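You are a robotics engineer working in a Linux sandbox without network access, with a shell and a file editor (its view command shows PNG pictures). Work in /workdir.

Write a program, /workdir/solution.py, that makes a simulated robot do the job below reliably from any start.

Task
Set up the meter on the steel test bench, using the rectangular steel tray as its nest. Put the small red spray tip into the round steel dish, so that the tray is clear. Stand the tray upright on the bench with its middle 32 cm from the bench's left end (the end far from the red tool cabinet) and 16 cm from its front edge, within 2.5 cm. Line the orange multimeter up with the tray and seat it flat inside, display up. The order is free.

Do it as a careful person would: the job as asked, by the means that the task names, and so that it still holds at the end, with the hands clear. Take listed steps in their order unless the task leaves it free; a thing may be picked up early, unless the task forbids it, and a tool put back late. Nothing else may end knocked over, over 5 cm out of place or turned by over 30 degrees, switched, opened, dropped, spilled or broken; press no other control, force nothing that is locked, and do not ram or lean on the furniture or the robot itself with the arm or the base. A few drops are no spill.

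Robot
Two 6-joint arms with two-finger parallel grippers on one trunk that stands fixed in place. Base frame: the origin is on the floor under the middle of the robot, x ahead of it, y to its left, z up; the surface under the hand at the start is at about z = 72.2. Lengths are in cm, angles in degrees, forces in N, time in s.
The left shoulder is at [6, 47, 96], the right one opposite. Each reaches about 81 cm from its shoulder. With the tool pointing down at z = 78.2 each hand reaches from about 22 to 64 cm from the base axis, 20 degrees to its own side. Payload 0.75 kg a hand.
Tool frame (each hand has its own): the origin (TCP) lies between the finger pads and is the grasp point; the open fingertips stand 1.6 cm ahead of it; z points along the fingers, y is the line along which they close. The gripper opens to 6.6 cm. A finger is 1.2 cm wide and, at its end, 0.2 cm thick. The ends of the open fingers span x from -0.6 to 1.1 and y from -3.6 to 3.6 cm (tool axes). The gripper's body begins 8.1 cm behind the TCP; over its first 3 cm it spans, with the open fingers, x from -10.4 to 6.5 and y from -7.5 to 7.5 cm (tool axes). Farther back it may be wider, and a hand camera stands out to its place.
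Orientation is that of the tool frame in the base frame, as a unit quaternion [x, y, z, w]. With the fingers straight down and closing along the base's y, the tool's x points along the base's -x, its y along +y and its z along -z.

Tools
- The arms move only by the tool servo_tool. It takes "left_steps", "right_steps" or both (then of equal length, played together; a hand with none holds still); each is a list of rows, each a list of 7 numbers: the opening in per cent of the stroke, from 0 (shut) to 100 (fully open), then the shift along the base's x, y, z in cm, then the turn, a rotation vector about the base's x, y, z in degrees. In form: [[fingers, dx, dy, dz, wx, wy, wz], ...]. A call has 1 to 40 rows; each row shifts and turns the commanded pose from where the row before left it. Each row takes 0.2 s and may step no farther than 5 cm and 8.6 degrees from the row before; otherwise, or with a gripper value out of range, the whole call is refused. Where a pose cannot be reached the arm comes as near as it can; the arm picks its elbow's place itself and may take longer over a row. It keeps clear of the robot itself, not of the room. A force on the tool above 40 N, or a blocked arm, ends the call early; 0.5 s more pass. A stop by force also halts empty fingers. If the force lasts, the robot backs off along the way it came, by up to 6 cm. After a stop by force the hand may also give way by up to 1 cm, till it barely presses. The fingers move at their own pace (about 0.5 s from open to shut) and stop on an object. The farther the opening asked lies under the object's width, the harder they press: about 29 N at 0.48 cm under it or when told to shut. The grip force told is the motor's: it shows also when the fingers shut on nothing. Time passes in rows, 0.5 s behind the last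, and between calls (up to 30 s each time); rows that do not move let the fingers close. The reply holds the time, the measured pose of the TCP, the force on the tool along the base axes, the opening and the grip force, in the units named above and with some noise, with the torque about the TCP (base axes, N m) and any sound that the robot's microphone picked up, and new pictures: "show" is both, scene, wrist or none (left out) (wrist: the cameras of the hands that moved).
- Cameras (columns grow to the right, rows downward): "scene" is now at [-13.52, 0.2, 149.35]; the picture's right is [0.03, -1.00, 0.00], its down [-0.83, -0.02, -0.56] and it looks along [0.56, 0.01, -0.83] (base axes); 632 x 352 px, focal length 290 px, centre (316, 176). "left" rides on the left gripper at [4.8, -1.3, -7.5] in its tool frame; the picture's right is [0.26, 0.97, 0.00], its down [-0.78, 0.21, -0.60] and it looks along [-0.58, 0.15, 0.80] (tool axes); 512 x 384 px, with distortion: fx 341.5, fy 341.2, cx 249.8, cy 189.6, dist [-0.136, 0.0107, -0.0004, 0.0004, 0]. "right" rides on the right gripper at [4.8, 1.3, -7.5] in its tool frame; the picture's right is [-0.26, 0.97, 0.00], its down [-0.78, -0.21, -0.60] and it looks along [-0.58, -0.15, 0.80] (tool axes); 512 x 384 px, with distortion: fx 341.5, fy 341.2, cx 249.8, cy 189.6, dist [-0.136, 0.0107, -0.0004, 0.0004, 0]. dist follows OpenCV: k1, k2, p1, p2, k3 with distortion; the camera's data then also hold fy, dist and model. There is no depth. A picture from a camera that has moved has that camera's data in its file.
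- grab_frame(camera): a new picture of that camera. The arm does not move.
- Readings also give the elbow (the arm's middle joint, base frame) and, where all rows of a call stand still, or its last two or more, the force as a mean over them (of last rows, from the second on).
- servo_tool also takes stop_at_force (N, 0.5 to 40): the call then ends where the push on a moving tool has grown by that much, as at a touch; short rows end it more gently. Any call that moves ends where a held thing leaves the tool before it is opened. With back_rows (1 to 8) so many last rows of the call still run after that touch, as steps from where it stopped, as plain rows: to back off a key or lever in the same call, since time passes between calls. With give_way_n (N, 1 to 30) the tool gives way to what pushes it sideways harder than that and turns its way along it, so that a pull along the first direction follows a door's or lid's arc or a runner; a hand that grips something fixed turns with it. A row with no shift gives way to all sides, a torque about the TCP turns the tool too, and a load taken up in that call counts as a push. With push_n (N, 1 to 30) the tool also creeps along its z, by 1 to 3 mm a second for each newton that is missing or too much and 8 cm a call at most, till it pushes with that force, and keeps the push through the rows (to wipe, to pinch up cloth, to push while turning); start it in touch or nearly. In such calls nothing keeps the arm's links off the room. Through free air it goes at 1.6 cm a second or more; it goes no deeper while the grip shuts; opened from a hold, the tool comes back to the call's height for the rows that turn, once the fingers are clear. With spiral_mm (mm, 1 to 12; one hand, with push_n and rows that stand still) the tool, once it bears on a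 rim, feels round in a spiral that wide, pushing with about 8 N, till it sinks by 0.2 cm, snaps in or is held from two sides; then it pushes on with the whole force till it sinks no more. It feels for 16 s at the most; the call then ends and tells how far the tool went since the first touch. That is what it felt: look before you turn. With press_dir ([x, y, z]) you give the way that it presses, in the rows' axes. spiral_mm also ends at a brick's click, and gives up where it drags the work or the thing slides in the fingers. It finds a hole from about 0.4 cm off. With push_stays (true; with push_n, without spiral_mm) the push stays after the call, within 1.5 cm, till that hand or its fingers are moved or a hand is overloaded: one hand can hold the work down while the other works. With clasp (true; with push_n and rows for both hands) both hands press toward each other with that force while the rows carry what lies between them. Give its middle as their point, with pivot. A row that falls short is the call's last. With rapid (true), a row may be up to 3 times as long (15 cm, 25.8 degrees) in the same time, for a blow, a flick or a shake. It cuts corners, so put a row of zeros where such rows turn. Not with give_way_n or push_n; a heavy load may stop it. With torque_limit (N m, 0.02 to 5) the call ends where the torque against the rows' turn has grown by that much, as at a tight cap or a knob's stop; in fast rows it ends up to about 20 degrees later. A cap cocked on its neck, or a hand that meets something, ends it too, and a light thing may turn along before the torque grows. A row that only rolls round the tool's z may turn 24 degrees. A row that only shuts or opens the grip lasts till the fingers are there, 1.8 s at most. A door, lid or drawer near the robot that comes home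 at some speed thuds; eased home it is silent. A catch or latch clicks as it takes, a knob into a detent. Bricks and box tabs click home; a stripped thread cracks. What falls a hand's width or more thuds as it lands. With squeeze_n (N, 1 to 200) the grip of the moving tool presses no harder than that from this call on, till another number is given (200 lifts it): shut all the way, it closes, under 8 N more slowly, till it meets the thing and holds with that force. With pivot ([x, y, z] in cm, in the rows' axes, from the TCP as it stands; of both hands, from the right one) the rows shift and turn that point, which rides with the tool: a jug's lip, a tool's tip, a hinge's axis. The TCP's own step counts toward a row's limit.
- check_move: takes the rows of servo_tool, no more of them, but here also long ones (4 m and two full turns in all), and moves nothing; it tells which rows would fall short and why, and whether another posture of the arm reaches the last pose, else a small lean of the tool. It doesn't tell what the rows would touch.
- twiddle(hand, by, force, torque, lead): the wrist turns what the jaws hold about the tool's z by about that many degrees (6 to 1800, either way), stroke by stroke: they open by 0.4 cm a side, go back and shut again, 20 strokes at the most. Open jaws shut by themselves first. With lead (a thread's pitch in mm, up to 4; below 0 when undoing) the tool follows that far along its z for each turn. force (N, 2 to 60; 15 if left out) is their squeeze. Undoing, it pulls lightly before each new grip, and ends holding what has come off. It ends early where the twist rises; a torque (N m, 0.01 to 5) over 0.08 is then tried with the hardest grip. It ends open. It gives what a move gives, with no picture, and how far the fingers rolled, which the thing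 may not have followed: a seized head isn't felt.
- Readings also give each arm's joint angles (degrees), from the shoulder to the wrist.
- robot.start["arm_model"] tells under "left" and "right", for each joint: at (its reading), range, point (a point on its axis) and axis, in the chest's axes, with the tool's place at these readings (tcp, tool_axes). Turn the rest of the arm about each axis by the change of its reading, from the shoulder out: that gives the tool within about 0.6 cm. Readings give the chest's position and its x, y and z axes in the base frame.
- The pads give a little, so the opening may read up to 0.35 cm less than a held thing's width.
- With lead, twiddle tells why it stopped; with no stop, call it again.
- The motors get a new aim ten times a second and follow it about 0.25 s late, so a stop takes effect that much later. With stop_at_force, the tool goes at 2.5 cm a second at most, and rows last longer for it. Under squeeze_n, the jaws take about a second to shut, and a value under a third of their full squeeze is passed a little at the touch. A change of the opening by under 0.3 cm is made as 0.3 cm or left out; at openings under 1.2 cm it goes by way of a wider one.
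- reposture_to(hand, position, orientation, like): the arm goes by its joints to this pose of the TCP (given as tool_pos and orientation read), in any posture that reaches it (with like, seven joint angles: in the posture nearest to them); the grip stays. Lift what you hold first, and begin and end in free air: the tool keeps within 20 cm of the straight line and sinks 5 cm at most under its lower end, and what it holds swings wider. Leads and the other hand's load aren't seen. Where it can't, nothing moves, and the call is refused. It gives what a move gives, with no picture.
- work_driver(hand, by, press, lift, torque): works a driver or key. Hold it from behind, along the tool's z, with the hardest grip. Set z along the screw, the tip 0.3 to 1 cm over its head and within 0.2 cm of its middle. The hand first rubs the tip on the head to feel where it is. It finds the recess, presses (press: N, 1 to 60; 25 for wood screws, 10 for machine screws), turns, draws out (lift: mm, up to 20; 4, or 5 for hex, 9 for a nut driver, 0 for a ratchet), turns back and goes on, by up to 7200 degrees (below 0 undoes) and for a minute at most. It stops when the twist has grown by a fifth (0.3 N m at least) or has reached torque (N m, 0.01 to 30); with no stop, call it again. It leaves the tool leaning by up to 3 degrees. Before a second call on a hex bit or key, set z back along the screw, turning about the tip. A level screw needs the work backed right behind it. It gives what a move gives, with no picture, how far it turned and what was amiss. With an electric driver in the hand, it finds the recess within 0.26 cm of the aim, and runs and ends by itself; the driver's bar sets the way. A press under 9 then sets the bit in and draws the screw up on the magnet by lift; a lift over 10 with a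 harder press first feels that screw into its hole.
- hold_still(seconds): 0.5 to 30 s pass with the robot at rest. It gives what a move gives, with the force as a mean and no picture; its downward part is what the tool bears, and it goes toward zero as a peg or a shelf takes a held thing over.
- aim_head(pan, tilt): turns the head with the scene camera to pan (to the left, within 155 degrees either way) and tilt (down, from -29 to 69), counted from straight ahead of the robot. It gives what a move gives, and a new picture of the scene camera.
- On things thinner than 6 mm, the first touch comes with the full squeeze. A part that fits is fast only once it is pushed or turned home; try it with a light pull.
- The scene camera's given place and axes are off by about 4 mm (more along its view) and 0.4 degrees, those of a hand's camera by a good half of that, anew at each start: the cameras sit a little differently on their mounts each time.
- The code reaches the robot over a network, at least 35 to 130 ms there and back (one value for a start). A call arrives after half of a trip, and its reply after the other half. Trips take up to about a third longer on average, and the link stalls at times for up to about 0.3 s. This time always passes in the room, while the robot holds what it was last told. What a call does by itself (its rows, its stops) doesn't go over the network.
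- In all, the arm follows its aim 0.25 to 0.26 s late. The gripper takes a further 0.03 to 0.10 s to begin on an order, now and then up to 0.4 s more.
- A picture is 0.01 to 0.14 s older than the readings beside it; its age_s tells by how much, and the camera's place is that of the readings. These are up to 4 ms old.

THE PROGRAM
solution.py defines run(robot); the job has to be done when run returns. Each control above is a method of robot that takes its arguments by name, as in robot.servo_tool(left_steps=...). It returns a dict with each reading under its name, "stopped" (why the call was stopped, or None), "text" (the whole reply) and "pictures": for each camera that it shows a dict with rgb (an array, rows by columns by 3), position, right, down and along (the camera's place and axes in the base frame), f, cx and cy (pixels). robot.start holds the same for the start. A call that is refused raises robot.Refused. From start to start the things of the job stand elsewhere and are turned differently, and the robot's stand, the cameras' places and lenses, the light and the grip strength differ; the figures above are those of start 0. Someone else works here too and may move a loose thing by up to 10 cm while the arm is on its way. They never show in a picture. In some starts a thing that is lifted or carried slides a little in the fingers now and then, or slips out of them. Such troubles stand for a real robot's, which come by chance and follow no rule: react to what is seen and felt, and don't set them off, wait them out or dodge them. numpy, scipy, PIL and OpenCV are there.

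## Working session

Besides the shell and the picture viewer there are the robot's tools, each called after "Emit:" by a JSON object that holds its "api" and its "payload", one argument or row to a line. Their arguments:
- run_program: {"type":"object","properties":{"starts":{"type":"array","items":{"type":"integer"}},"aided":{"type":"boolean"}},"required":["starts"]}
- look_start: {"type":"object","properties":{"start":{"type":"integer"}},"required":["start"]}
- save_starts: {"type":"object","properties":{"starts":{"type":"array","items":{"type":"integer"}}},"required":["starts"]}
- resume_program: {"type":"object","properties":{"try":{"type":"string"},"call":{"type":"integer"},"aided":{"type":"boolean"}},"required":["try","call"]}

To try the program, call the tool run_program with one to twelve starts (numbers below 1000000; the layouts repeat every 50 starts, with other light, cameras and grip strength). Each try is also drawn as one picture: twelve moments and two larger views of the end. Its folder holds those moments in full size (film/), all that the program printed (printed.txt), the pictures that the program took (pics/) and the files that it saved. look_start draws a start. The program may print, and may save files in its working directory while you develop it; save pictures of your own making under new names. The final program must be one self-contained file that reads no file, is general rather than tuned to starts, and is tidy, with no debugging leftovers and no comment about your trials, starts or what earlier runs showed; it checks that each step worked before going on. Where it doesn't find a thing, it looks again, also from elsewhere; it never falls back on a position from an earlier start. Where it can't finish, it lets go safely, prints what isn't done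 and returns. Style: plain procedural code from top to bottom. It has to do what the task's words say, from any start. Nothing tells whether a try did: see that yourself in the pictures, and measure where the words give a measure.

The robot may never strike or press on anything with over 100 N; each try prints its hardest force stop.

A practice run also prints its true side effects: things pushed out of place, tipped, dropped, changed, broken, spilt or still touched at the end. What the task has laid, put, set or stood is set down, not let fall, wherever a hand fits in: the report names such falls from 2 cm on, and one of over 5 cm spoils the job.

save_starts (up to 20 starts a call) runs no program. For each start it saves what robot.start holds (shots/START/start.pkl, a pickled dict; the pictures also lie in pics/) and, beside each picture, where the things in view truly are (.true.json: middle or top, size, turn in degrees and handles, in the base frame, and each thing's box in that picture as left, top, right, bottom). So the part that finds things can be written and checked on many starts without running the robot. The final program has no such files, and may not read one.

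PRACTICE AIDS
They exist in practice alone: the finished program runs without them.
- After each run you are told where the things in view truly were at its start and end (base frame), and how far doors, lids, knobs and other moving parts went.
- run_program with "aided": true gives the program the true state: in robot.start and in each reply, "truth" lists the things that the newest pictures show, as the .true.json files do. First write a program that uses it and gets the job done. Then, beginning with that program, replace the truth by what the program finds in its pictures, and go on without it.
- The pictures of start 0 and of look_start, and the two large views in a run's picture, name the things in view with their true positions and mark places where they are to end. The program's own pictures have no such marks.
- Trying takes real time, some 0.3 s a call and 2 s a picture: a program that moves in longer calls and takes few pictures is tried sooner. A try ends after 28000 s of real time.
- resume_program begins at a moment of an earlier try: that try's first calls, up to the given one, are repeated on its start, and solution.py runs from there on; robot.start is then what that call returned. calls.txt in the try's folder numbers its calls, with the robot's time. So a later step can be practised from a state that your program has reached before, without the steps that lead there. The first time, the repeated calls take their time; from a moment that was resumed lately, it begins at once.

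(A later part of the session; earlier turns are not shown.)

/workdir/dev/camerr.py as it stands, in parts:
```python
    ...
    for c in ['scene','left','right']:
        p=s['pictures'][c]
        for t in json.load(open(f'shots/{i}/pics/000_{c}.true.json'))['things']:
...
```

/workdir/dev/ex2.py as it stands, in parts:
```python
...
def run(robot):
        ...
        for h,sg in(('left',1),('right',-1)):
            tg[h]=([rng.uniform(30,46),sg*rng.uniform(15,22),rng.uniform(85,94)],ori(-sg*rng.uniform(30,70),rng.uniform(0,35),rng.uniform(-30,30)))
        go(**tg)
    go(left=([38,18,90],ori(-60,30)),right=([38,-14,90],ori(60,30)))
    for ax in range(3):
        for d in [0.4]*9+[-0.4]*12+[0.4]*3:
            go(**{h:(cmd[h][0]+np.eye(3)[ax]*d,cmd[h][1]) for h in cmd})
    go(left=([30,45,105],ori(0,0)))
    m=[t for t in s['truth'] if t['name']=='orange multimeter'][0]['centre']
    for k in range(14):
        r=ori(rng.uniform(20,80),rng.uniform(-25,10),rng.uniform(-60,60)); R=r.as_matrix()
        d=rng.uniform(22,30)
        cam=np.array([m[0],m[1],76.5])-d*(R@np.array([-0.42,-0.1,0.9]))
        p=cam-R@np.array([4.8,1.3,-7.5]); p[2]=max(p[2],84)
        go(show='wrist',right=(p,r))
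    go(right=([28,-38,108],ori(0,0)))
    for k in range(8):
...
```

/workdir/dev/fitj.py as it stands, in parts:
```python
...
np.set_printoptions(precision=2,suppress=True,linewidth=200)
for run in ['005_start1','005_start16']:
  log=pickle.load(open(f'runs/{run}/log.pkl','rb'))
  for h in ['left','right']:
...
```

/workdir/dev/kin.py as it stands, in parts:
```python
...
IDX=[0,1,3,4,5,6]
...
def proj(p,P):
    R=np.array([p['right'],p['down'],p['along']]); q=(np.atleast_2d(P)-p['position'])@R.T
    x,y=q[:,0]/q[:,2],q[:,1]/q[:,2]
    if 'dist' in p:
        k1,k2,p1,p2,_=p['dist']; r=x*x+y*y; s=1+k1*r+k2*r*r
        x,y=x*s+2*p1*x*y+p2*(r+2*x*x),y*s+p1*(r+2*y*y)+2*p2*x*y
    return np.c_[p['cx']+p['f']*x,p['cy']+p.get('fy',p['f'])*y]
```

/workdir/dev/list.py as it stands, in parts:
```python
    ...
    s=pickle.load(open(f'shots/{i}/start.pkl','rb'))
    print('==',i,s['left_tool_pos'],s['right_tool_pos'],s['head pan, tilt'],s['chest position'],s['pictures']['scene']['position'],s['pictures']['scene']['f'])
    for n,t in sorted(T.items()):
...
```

View /workdir/viz/b.png

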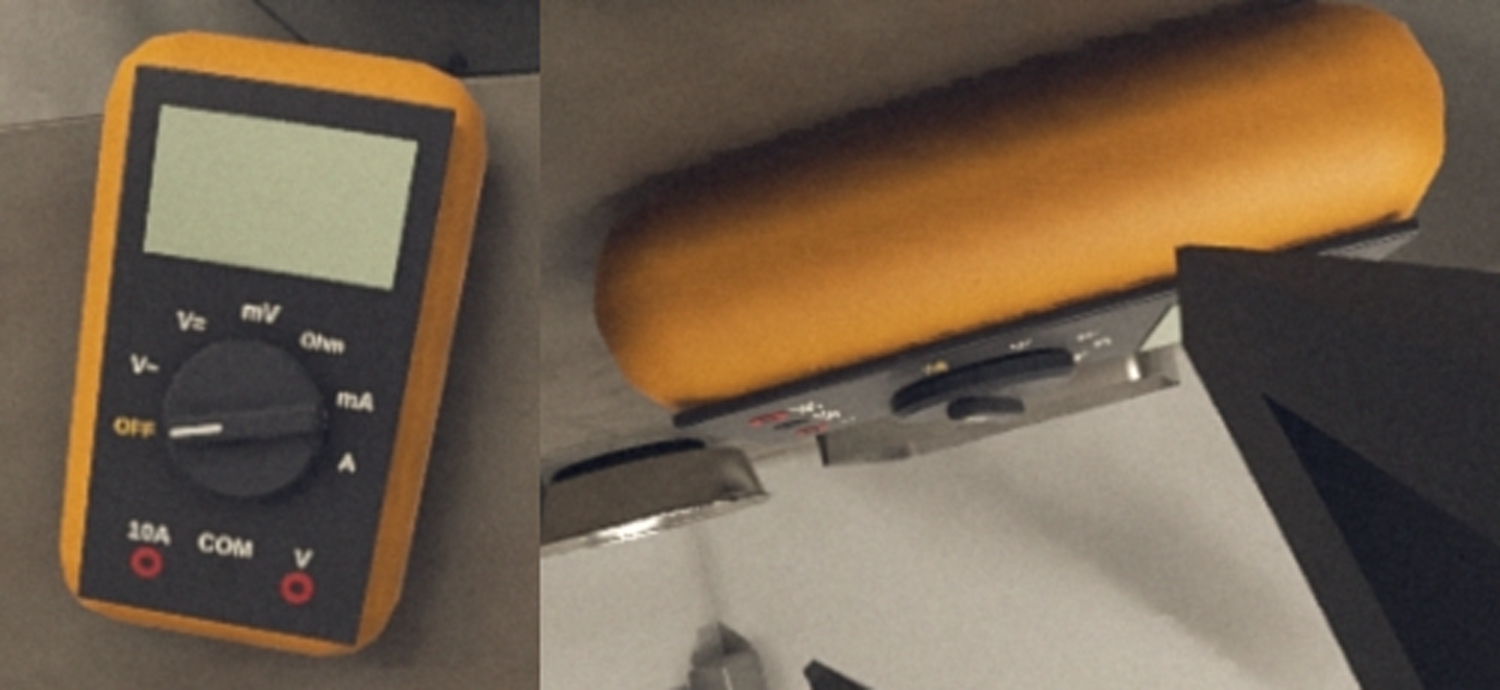

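View /workdir/viz/a.png

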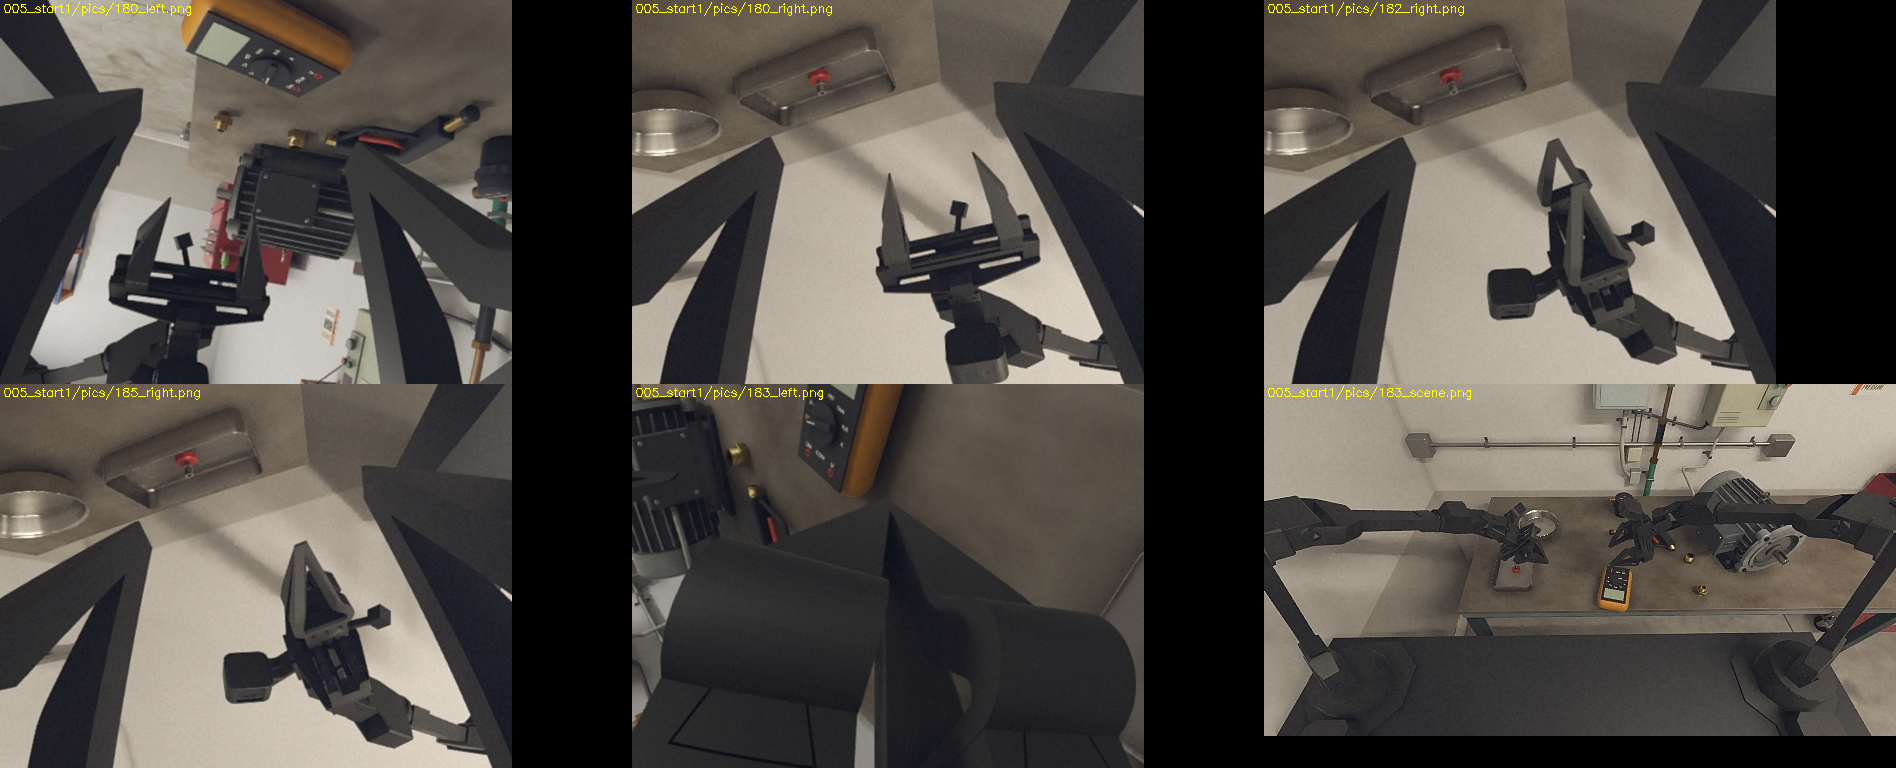

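```bash
cd /workdir; cat > dev/ba.py <<'E'
import sys; sys.path.insert(0,'dev')
from kin import *
from scipy.optimize import least_squares
from scipy.ndimage import map_coordinates
np.set_printoptions(precision=2,suppress=True,linewidth=200)
def undist(p,uv):
    K=np.array([[p['f'],0,p['cx']],[0,p.get('fy',p['f']),p['cy']],[0,0,1]])
    return cv2.undistortPointsIter(np.array(uv,float).reshape(-1,1,2),K,np.array(p.get('dist',np.zeros(5))),None,None,(3,30,1e-9)).reshape(-1,2)
def rect(w,y0,y1,z,n=14):
    c=np.array([[-w,y0,z],[w,y0,z],[w,y1,z],[-w,y1,z]]);t=np.linspace(.1,.9,n)[:,None]
    P=np.vstack([c[i]+t*(c[(i+1)%4]-c[i]) for i in range(4)])
    N=np.repeat(np.array([[0,-1,0],[1,0,0],[0,1,0],[-1,0,0.]]),n,0)
    return P,N
def cam(p,x):
    R=np.array([p['right'],p['down'],p['along']]); R=Rot.from_matrix(R).as_matrix()@Rot.from_rotvec(x[:3]).as_matrix().T
    return dict(p,right=R[0],down=R[1],along=R[2],position=p['position']+x[3:6])
def model(m):
    P1,N1=rect(m[0],-m[1],m[1],m[5]);P2,N2=rect(m[2],m[3],m[4],m[5]+0.02)
    return np.vstack([P1,P2]),np.vstack([N1,N2])
def edges(p,P,N,W,lum,org):
    u=proj(p,P);T=np.cross([0,0,1],N);t=proj(p,P+.01*T)-u;n=np.c_[t[:,1],-t[:,0]];n/=np.linalg.norm(n,axis=1)[:,None]
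    n*=np.sign(((proj(p,P+.01*N)-u)*n).sum(1))[:,None]
    s=np.arange(-W,W+.01,.25);pts=u[:,None]+s[None,:,None]*n[:,None]
    g=[]
    for k in range(len(P)):
        im=org if k<len(P)//2 else -lum
        g.append(np.gradient(map_coordinates(im,[pts[k,:,1],pts[k,:,0]],order=3,prefilter=False,mode='nearest')))
    g=np.array(g);b=g.argmax(1);w=np.clip(g-.5*g.max(1,keepdims=True),0,None)*(np.abs(s[None]-s[b][:,None])<2.1)
    d=(w*s).sum(1)/(w.sum(1)+1e-9)
    return u+d[:,None]*n,n,g.max(1)>1.5
def load(run):
    log=pickle.load(open(f'runs/{run}/log.pkl','rb'));V=[]
    for c,o in log[1:]:
        if 'right' in o['pictures'] and len(V)<14:
            t=[t for t in o['truth'] if t['name']=='orange multimeter']
            if t: V.append((o,t[0]))
    return V
m=np.array([3.9,7.0,3.15,2.5,6.1,4.7])
views=[]
for run in ['005_start1','005_start16']:
  for o,t in load(run):
    p=dict(o['pictures']['right']);Rm=Rot.from_euler('z',t['yaw'],degrees=True).as_matrix();c=np.array([*t['centre'][:2],72.2])
    for k in('right','down','along'):p[k]=Rm.T@p[k]
    p['position']=Rm.T@(p['position']-c)
    rgb=p['rgb'].astype(float);lum=cv2.GaussianBlur(rgb.mean(2),(0,0),.6);org=cv2.GaussianBlur(rgb[...,0],(0,0),.6)
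    om=((rgb[...,0]-rgb[...,2])>.55*rgb[...,0])&(rgb[...,0]>60)&(rgb[...,1]>.4*rgb[...,0])
    n,l,st,_=cv2.connectedComponentsWithStats(om.astype(np.uint8));k=1+st[1:,4].argmax();hull=np.zeros(om.shape,np.uint8)
    cv2.fillConvexPoly(hull,cv2.convexHull(cv2.findNonZero((l==k).astype(np.uint8))),1)
    dm=(hull>0)&(rgb[...,2]>80)&(rgb[...,1]>rgb[...,0]*.95)
    n,l,st,_=cv2.connectedComponentsWithStats(dm.astype(np.uint8))
    if n<2: continue
    k=1+st[1:,4].argmax()
    cn=cv2.convexHull(cv2.findNonZero((l==k).astype(np.uint8)));q=cv2.approxPolyDP(cn,4,True).reshape(-1,2).astype(float)
    if len(q)!=4: continue
    C=np.array([[-m[2],m[3],m[5]],[m[2],m[3],m[5]],[m[2],m[4],m[5]],[-m[2],m[4],m[5]]]);u=proj(p,C)
    q=np.array([q[np.argmin(np.linalg.norm(q-q.mean(0)-(a-u.mean(0)),axis=1))] for a in u])
    x=least_squares(lambda x:np.r_[(proj(cam(p,x),C)-q).ravel(),x[3:]*.7],np.zeros(6)).x
    views.append(dict(p=p,x=x,lum=lum,org=org,o=o,Rm=Rm,c=c,run=run))
for W in(8,5,3,2.5):
    P,N=model(m)
    for v in views: v['e']=edges(cam(v['p'],v['x']),P,N,W,v['lum'],v['org'])
    def res(z):
        mm=np.r_[z[:5],m[5]];P,_=model(mm);r=[]
        for i,v in enumerate(views):
            x=z[5+6*i:11+6*i];u,n,ok=v['e'];r.append((((proj(cam(v['p'],x),P)-u)*n).sum(1)*ok)/.3);r.append(x[3:]/np.array([3,3,3]))
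        return np.concatenate(r)
    z=least_squares(res,np.r_[m[:5],np.concatenate([v['x'] for v in views])],loss='cauchy',max_nfev=25).x
    m[:5]=z[:5]
    for i,v in enumerate(views):v['x']=z[5+6*i:11+6*i]
    print(W,m,np.median(np.abs(res(z)))*.3)
for v in views:
    o=v['o'];c=cam(v['p'],v['x']);dR=Rot.from_rotvec(v['Rm']@v['x'][:3])
    tcp=v['Rm']@c['position']+v['c']+dR.apply(np.array(o['right_tool_pos'])-o['pictures']['right']['position'])
    Rt=Rot.from_quat(o['right_orientation'])
    print(v['run'],'rot',dR.as_rotvec(degrees=True),'tool',Rt.inv().apply(dR.as_rotvec(degrees=True)),'cam',v['Rm']@v['x'][3:],'tcp',tcp-o['right_tool_pos'],np.array(o['right_joint angles'])[IDX])
pickle.dump((m,views),open('dev/ba.pkl','wb'))
acc=[]
for v in views[:14]:
    X,Y=np.meshgrid(np.arange(-6,6,.02),np.arange(9,-9,-.02));u=proj(cam(v['p'],v['x']),np.c_[X.ravel(),Y.ravel(),np.full(X.size,m[5])]).astype(np.float32)
    acc.append(cv2.remap(v['p']['rgb'],u[:,0].reshape(X.shape),u[:,1].reshape(X.shape),cv2.INTER_CUBIC))
cv2.imwrite('viz/a.png',np.median(acc,0).astype(np.uint8)[...,::-1])
E
time python3 dev/ba.py
```

```text
8 [3.97 7.14 3.18 2.59 6.24 4.7 ] 0.23141778039071859
5 [3.99 7.17 3.2  2.63 6.28 4.7 ] 0.11770446708879229
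3 [3.99 7.17 3.2  2.63 6.28 4.7 ] 0.11213163703519492
2.5 [3.98 7.16 3.2  2.63 6.28 4.7 ] 0.10345756268283327
005_start1 rot [10.5  -8.87 -0.33] tool [ -1.94 -13.61   0.15] cam [-4.5  -4.04 -2.49] tcp [-3.42 -2.81 -1.2 ] [49.  10.9 99.   0.8 69.9  7. ]
005_start1 rot [ 1.14  1.3  -2.29] tool [-1.56  1.05  2.17] cam [-0.76 -0.12  1.71] tcp [-0.96 -0.14  1.59] [53.4 19.  86.6 -0.1 78.5 38. ]
005_start1 rot [ 0.8   1.53 -1.85] tool [-1.58  1.44  1.36] cam [-0.07  0.06  1.84] tcp [-0.34  0.11  1.76] [45.9 37.1 61.1  8.3 98.1 35.2]
005_start1 rot [ 1.17  1.31 -2.21] tool [-2.16  0.09  1.81] cam [-0.35 -0.18  1.6 ] tcp [-0.48 -0.11  1.57] [45.9 26.6 80.9  4.2 84.2  3.3]
005_start1 rot [ 0.37  1.32 -1.93] tool [-1.17  1.42  1.48] cam [-0.53  0.31  1.7 ] tcp [-0.77  0.24  1.61] [ 54.6  34.7  61.3  -1.5 100.3  34.6]
005_start1 rot [ 0.74  1.4  -2.22] tool [-1.43  1.39  1.86] cam [-0.55  0.14  1.69] tcp [-0.79  0.09  1.57] [53.9 28.  75.3 -0.7 88.2 36.8]
005_start1 rot [-0.12  1.56 -1.78] tool [-2.03 -0.06  1.23] cam [0.03 0.32 1.7 ] tcp [-0.13  0.3   1.7 ] [ 47.3  37.9  60.   -4.4 101.5 -40.6]
005_start1 rot [ 8.25 -6.45 -1.33] tool [ -0.77 -10.48   1.03] cam [-3.97 -3.25 -1.64] tcp [-3.1  -2.33 -0.69] [ 47.5   8.4 100.2   1.7  71.9  -0.8]
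005_start1 rot [ 0.76  1.41 -1.52] tool [-0.87  1.73  1.07] cam [-0.18  0.16  1.95] tcp [-0.46  0.21  1.86] [ 48.3  42.1  47.7   8.3 106.4  58.8]
005_start1 rot [ 0.53  1.5  -2.21] tool [-1.29  1.45  1.9 ] cam [-0.53  0.19  1.74] tcp [-0.77  0.12  1.63] [52.6 25.7 77.2  0.6 87.5 34.3]
005_start1 rot [ 12.82 -15.3   -4.1 ] tool [  7.26 -18.91   2.3 ] cam [-8.28 -5.6   0.54] tcp [-5.93 -4.    1.92] [ 41.7  31.4  69.9   5.2  95.2 -22.2]
005_start1 rot [ 1.25  2.68 -1.81] tool [-2.29 -2.16  1.46] cam [ 0.46 -0.42  1.19] tcp [ 0.23 -0.22  1.33] [ 42.5  25.4  86.   -1.   75.4 -64.5]
005_start1 rot [ 1.25  1.28 -2.06] tool [-2.16  0.21  1.65] cam [-0.42 -0.23  1.71] tcp [-0.57 -0.16  1.67] [47.4 26.6 76.5  2.6 88.6  8.9]
005_start1 rot [ 2.64  1.93 -1.51] tool [-1.07 -3.41  0.43] cam [ 0.39 -1.07  1.4 ] tcp [ 0.17 -0.63  1.58] [ 45.3  40.9  47.6  -7.1 110.4 -67.6]
005_start16 rot [-10.8  -30.35  -8.62] tool [ 17.87 -26.    10.8 ] cam [-14.68   5.22  -1.19] tcp [-11.71   3.13   2.44] [62.4 19.5 85.6  0.3 78.9 47.1]
005_start16 rot [36.55 -1.62 -7.9 ] tool [-27.17 -25.71   1.2 ] cam [-10.44 -28.56  10.24] tcp [ -9.71 -24.36  12.74] [54.3 25.  83.3  5.5 82.2 11.4]
005_start16 rot [  1.77 -63.    -6.1 ] tool [ 16.6  -57.33  21.15] cam [-21.13   0.7  -16.11] tcp [-16.26   0.1   -8.52] [ 62.5  35.6  59.2   0.4 101.7  42.7]
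005_start16 rot [ -5.42 -57.15 -10.44] tool [ 19.48 -50.99  20.61] cam [-19.29   4.1  -12.95] tcp [-14.98   2.39  -5.83] [62.4 28.8 74.   0.6 88.7 45.4]
005_start16 rot [-0.88 -3.17 -1.56] tool [2.56 0.41 2.55] cam [-0.43 -0.4   1.02] tcp [ 0.11 -0.54  1.  ] [ 55.   36.6  62.3  -1.9 100.9 -32.5]
005_start16 rot [ -5.4  -57.98  -9.16] tool [ 20.97 -52.23  17.53] cam [-21.11   3.59 -13.13] tcp [-16.56   2.03  -5.92] [61.2 25.9 77.1  1.8 87.1 43. ]
005_start16 rot [-0.25 -1.62 -1.24] tool [1.39 0.59 1.4 ] cam [-0.07 -0.9   0.54] tcp [ 0.24 -0.92  0.5 ] [ 51.2  23.5  88.9  -0.1  74.3 -56. ]
005_start16 rot [29.45 -9.94 -5.63] tool [-17.67 -26.12   1.84] cam [-17.89 -21.28  13.14] tcp [-16.32 -17.86  15.32] [55.7 25.3 78.4  4.1 87.2 16.7]
005_start16 rot [-3.07 -3.   -1.96] tool [1.05 3.3  3.2 ] cam [-0.35  0.48  2.03] tcp [0.17 0.07 1.83] [ 52.6  38.5  51.4  -4.6 109.5 -59.7]
real	0m25.218s
user	0m33.359s
sys	0m0.471s
```

View /workdir/viz/a.png

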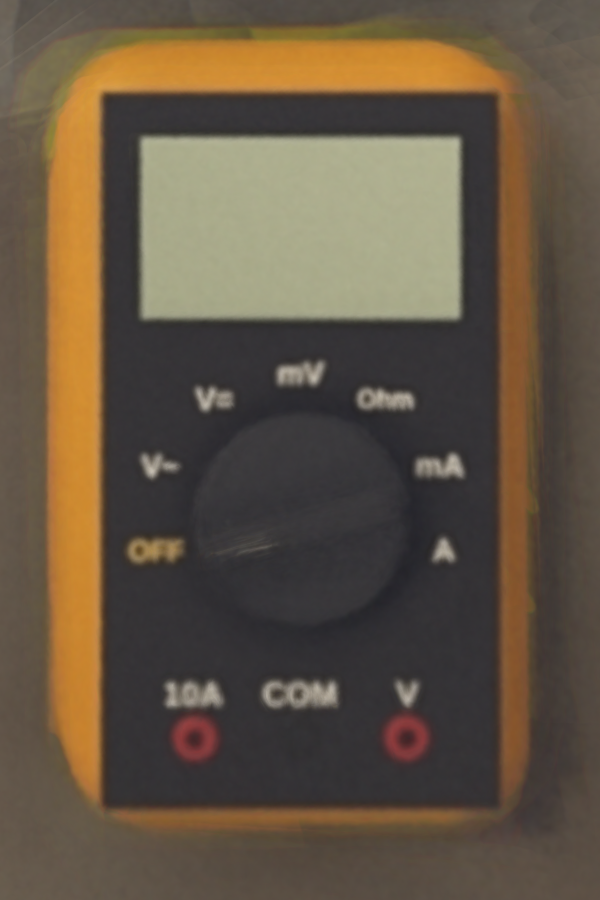

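```bash
cd /workdir; cat > dev/ba2.py <<'E'
exec(open('dev/ba.py').read().split("m=np.array([3.9")[0])
m,views=pickle.load(open('dev/ba.pkl','rb'))
views=[v for v in views if np.degrees(np.linalg.norm(v['x'][:3]))<6]
# oblique views, started from hand-picked plate corners
log=pickle.load(open('runs/004_start1/log.pkl','rb'))
def add(o,camn,pts):
    p=dict(o['pictures'][camn]);Rm=Rot.from_euler('z',77,degrees=True).as_matrix();c=np.array([38,-13,72.2])
    for k in('right','down','along'):p[k]=Rm.T@p[k]
    p['position']=Rm.T@(p['position']-c)
    rgb=p['rgb'].astype(float)
    v=dict(p=p,x=np.r_[Rm.T@np.radians([1,1.4,-2.1]) if camn=='right' else [0,0,0],0,0,0],lum=cv2.GaussianBlur(rgb.mean(2),(0,0),.6),org=cv2.GaussianBlur(rgb[...,0],(0,0),.6),o=o,Rm=Rm,c=c,run='x')
    P=np.array([a for a,b in pts]);U=np.array([b for a,b in pts])
    v['x']=least_squares(lambda x:np.r_[(proj(cam(p,x),P)-U).ravel(),x[3:]*.3],v['x']).x
    v['pts']=(P,U);return v
for W in(3,2.5):
    P,N=model(m)
    for v in views: v['e']=edges(cam(v['p'],v['x']),P,N,W,v['lum'],v['org'])
    def res(z):
        mm=np.r_[z[:5],m[5]];P,_=model(mm);r=[]
        for i,v in enumerate(views):
            x=z[5+6*i:11+6*i];u,n,ok=v['e'];r.append((((proj(cam(v['p'],x),P)-u)*n).sum(1)*ok)/.3);r.append(x[3:]/np.array([3,3,3]))
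        return np.concatenate(r)
    z=least_squares(res,np.r_[m[:5],np.concatenate([v['x'] for v in views])],loss='cauchy',x_scale='jac',max_nfev=40).x
    m[:5]=z[:5]
    for i,v in enumerate(views):v['x']=z[5+6*i:11+6*i]
    print(W,m,np.median(np.abs(res(z)))*.3)
O=[];D=[]
for v in views:
    rgb=cv2.resize(v['p']['rgb'],None,fx=4,fy=4,interpolation=cv2.INTER_CUBIC).astype(float)
    d=cv2.GaussianBlur(rgb[...,0]-rgb[...,2],(0,0),1.5);loc=cv2.dilate(d,np.ones((21,21)));om=(d>(loc+18)/2)&(loc>70)
    n,l,st,_=cv2.connectedComponentsWithStats(om.astype(np.uint8));k=1+st[1:,4].argmax()
    cn=max(cv2.findContours((l==k).astype(np.uint8),0,1)[0],key=len)[:,0];hull=cv2.convexHull(cn)
    cn=np.array([q for q in cn[::12] if cv2.pointPolygonTest(hull,(float(q[0]),float(q[1])),True)<2.5])
    c=cam(v['p'],v['x']);xy=undist(c,(cn+.5)/4-.5);d=np.c_[xy,np.ones(len(xy))]@np.array([c['right'],c['down'],c['along']])
    D.append(d/np.linalg.norm(d,axis=1)[:,None]);O.append(np.tile(c['position'],(len(d),1)))
O=np.vstack(O);D=np.vstack(D)
def dist(z):
    a,b,top,bot,r,cy=z;lo=np.array([-a+r,-b+r+cy,bot+r]);hi=np.array([a-r,b-r+cy,top-r]);q=np.tile((lo+hi)/2,(len(O),1))
    for _ in range(60):
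        p=O+((q-O)*D).sum(1)[:,None]*D;q=np.clip(p,lo,hi)
    return np.linalg.norm(p-q,axis=1)-r
s=least_squares(dist,[4.9,8,4.5,0,1.5,0],loss='cauchy',f_scale=.05);print(s.x,np.median(np.abs(s.fun)))
E
time python3 dev/ba2.py
```

```text
3 [3.67 6.59 2.94 2.41 5.76 4.7 ] 0.0799495128265962
2.5 [3.66 6.59 2.94 2.41 5.76 4.7 ] 0.0797993561886679
[4.71 7.72 4.65 0.28 2.04 0.  ] 0.022258188852281258
real	0m5.656s
user	0m8.531s
sys	0m0.395s
```

```bash
cd /workdir; cat > dev/ex3.py <<'E'
import numpy as np, pickle
from scipy.spatial.transform import Rotation as Rot
DOWN=Rot.from_quat([0,1,0,0])
def run(robot):
    s=robot.start
    cmd={h:[np.array(s[h+'_tool_pos']),Rot.from_quat(s[h+'_orientation'])] for h in('left','right')}
    log=[(dict((h,(c[0].copy(),c[1].as_matrix())) for h,c in cmd.items()),s)]
    def go(show='none',step=3.5,grip=100,**tg):
        n=1
        for h,(p,r) in tg.items():
            n=max(n,int(np.ceil(np.linalg.norm(np.array(p)-cmd[h][0])/step)),int(np.ceil(np.degrees((r*cmd[h][1].inv()).magnitude())/7)))
        kw={}
        for h,(p,r) in tg.items():
            kw[h+'_steps']=[[grip,*((np.array(p)-cmd[h][0])/n),*((r*cmd[h][1].inv()).as_rotvec(degrees=True)/n)]]*n+[[grip,0,0,0,0,0,0]]*2
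            cmd[h]=[np.array(p,float),r]
        o=robot.servo_tool(show=show,**kw)
        if o['stopped']: print(o['stopped'])
        log.append((dict((h,(c[0].copy(),c[1].as_matrix())) for h,c in cmd.items()),o))
        return o
    def ori(az,tilt,roll=0):
        return Rot.from_euler('z',az,degrees=True)*Rot.from_euler('y',-tilt,degrees=True)*Rot.from_euler('z',roll,degrees=True)*DOWN
    rng=np.random.default_rng(1)
    park={'left':([30,42,105],ori(0,0)),'right':([28,-38,108],ori(0,0))}
    go(**park)
    o=robot.aim_head(pan=0,tilt=57); log.append((log[-1][0],o))
    for h,sg in(('right',-1),('left',1)):
        for k in range(14):
            o=[o for _,o in log if any(t['name']=='orange multimeter' for t in o['truth'])][-1]
            m=[t for t in o['truth'] if t['name']=='orange multimeter'][0]['centre']
            while True:
                r=ori(-sg*rng.uniform(45,115),rng.uniform(0,45),0); R=r.as_matrix()
                d=rng.uniform(15,25)
                cam=np.array([m[0],m[1],76.5])-d*(R@np.array([-0.36,0.1*sg,0.93]))
                p=cam-R@np.array([4.8,-1.3*sg,-7.5])
                w=p-20*R[:,2]
                if p[2]>81 and np.linalg.norm(w-[6,47*sg,96])<58.5 and w[0]>22: break
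            go(show='wrist',**{h:(p,r)})
        go(**{h:(cmd[h][0]+[0,0,8],cmd[h][1])})
        go(show='scene',**{h:park[h]})
    pickle.dump(log,open('log.pkl','wb'))
E
cp dev/ex3.py solution.py
```

```text
(no output)
```

Emit:
{"api": "run_program", "payload": {
  "starts": [7,10,24],
  "aided": true
}}

```text
start 7: the program ran to its end; ended at 76 s after 34 calls; force stops 0; side effects: none; picture: runs/006_start7/film.png
truly, at the start (base frame, cm): red spray tip middle [44.8, 27.0, 74.0], turned -90.0 degrees; parts dish top [64.8, 12.0, 73.6], turned -90.0 degrees; steel drip tray middle [44.8, 27.0, 73.9], turned -90.0 degrees; the steel test bench top [42.0, 20.0, 72.2], turned -90.0 degrees; orange multimeter middle [30.4, -3.6, 75.0], turned 16.0 degrees; drip tray top [44.8, 27.0, 72.6], turned -90.0 degrees; brass hose nipple middle [27.0, -31.2, 73.9], turned -50.0 degrees; steel parts dish middle [64.8, 12.0, 74.3], turned -90.0 degrees; brass hose union middle [48.8, -34.4, 73.7], turned -110.0 degrees; black spray gun middle [58.1, -18.7, 73.8], turned -80.0 degrees
truly, at the end (base frame, cm): red spray tip middle [44.8, 27.0, 74.0], turned -90.0 degrees; parts dish top [64.8, 12.0, 73.6], turned -90.0 degrees; steel drip tray middle [44.8, 27.0, 73.9], turned -90.0 degrees; the steel test bench top [42.0, 20.0, 72.2], turned -90.0 degrees; orange multimeter middle [30.4, -3.6, 75.0], turned 16.0 degrees; drip tray top [44.8, 27.0, 72.6], turned -90.0 degrees; motor shaft middle [32.8, -54.4, 83.5], turned to 0.0 degrees (shut 0.0, open 360.0); brass hose nipple middle [27.0, -31.2, 73.9], turned -50.0 degrees; brass hose union middle [48.8, -34.4, 73.7], turned -110.0 degrees
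truly, parts that move: motor shaft turns from 0 (shut) to 360 (open) degrees: 0 at the start, 0 to 0 on the way, 0 at the end

start 10: the program ran to its end; ended at 74 s after 34 calls; force stops 0; side effects: none; picture: runs/006_start10/film.png
truly, at the start (base frame, cm): red spray tip middle [40.3, 22.0, 74.0], turned -90.0 degrees; parts dish top [60.3, 7.0, 73.6], turned -90.0 degrees; steel drip tray middle [40.3, 22.0, 73.9], turned -90.0 degrees; the steel test bench top [37.0, 15.0, 72.2], turned -90.0 degrees; orange multimeter middle [40.3, -8.0, 75.0], turned -90.0 degrees; drip tray top [40.3, 22.0, 72.6], turned -90.0 degrees
truly, at the end (base frame, cm): red spray tip middle [40.3, 22.0, 74.0], turned -90.0 degrees; parts dish top [60.3, 7.0, 73.6], turned -90.0 degrees; steel drip tray middle [40.3, 22.0, 73.9], turned -90.0 degrees; the steel test bench top [37.0, 15.0, 72.2], turned -90.0 degrees; orange multimeter middle [40.3, -8.0, 75.0], turned -90.0 degrees; drip tray top [40.3, 22.0, 72.6], turned -90.0 degrees; motor shaft middle [27.8, -59.4, 83.5], turned to 0.0 degrees (shut 0.0, open 360.0); brass hose nipple middle [22.0, -36.2, 73.9], turned -50.0 degrees; brass hose union middle [44.3, -39.4, 73.7], turned -110.0 degrees
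truly, parts that move: motor shaft turns from 0 (shut) to 360 (open) degrees: 0 at the start, 0 to 0 on the way, 0 at the end

start 24: the program ran to its end; ended at 73 s after 34 calls; force stops 0; side effects: none; picture: runs/006_start24/film.png
truly, at the start (base frame, cm): red spray tip middle [42.0, 13.5, 74.0], turned -90.0 degrees; parts dish top [62.1, 3.9, 73.6], turned 77.0 degrees; steel drip tray middle [42.0, 13.5, 73.9], turned -90.0 degrees; the steel test bench top [47.0, 10.0, 72.2], turned -90.0 degrees; orange multimeter middle [37.9, -9.9, 75.0], turned 88.0 degrees; drip tray top [42.0, 13.5, 72.6], turned -90.0 degrees; brass hose nipple middle [32.0, -41.2, 73.9], turned -50.0 degrees; steel parts dish middle [62.1, 3.9, 74.3], turned 77.0 degrees
truly, at the end (base frame, cm): red spray tip middle [42.0, 13.5, 74.0], turned -90.0 degrees; parts dish top [62.1, 3.9, 73.6], turned 77.0 degrees; steel drip tray middle [42.0, 13.5, 73.9], turned -90.0 degrees; the steel test bench top [47.0, 10.0, 72.2], turned -90.0 degrees; orange multimeter middle [37.9, -9.9, 75.0], turned 88.0 degrees; drip tray top [42.0, 13.5, 72.6], turned -90.0 degrees; brass hose nipple middle [32.0, -41.2, 73.9], turned -50.0 degrees; motor shaft middle [37.8, -64.4, 83.5], turned to 0.0 degrees (shut 0.0, open 360.0); brass hose union middle [46.0, -47.8, 73.7], turned -110.0 degrees
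truly, parts that move: motor shaft turns from 0 (shut) to 360 (open) degrees: 0 at the start, 0 to 0 on the way, 0 at the end
```

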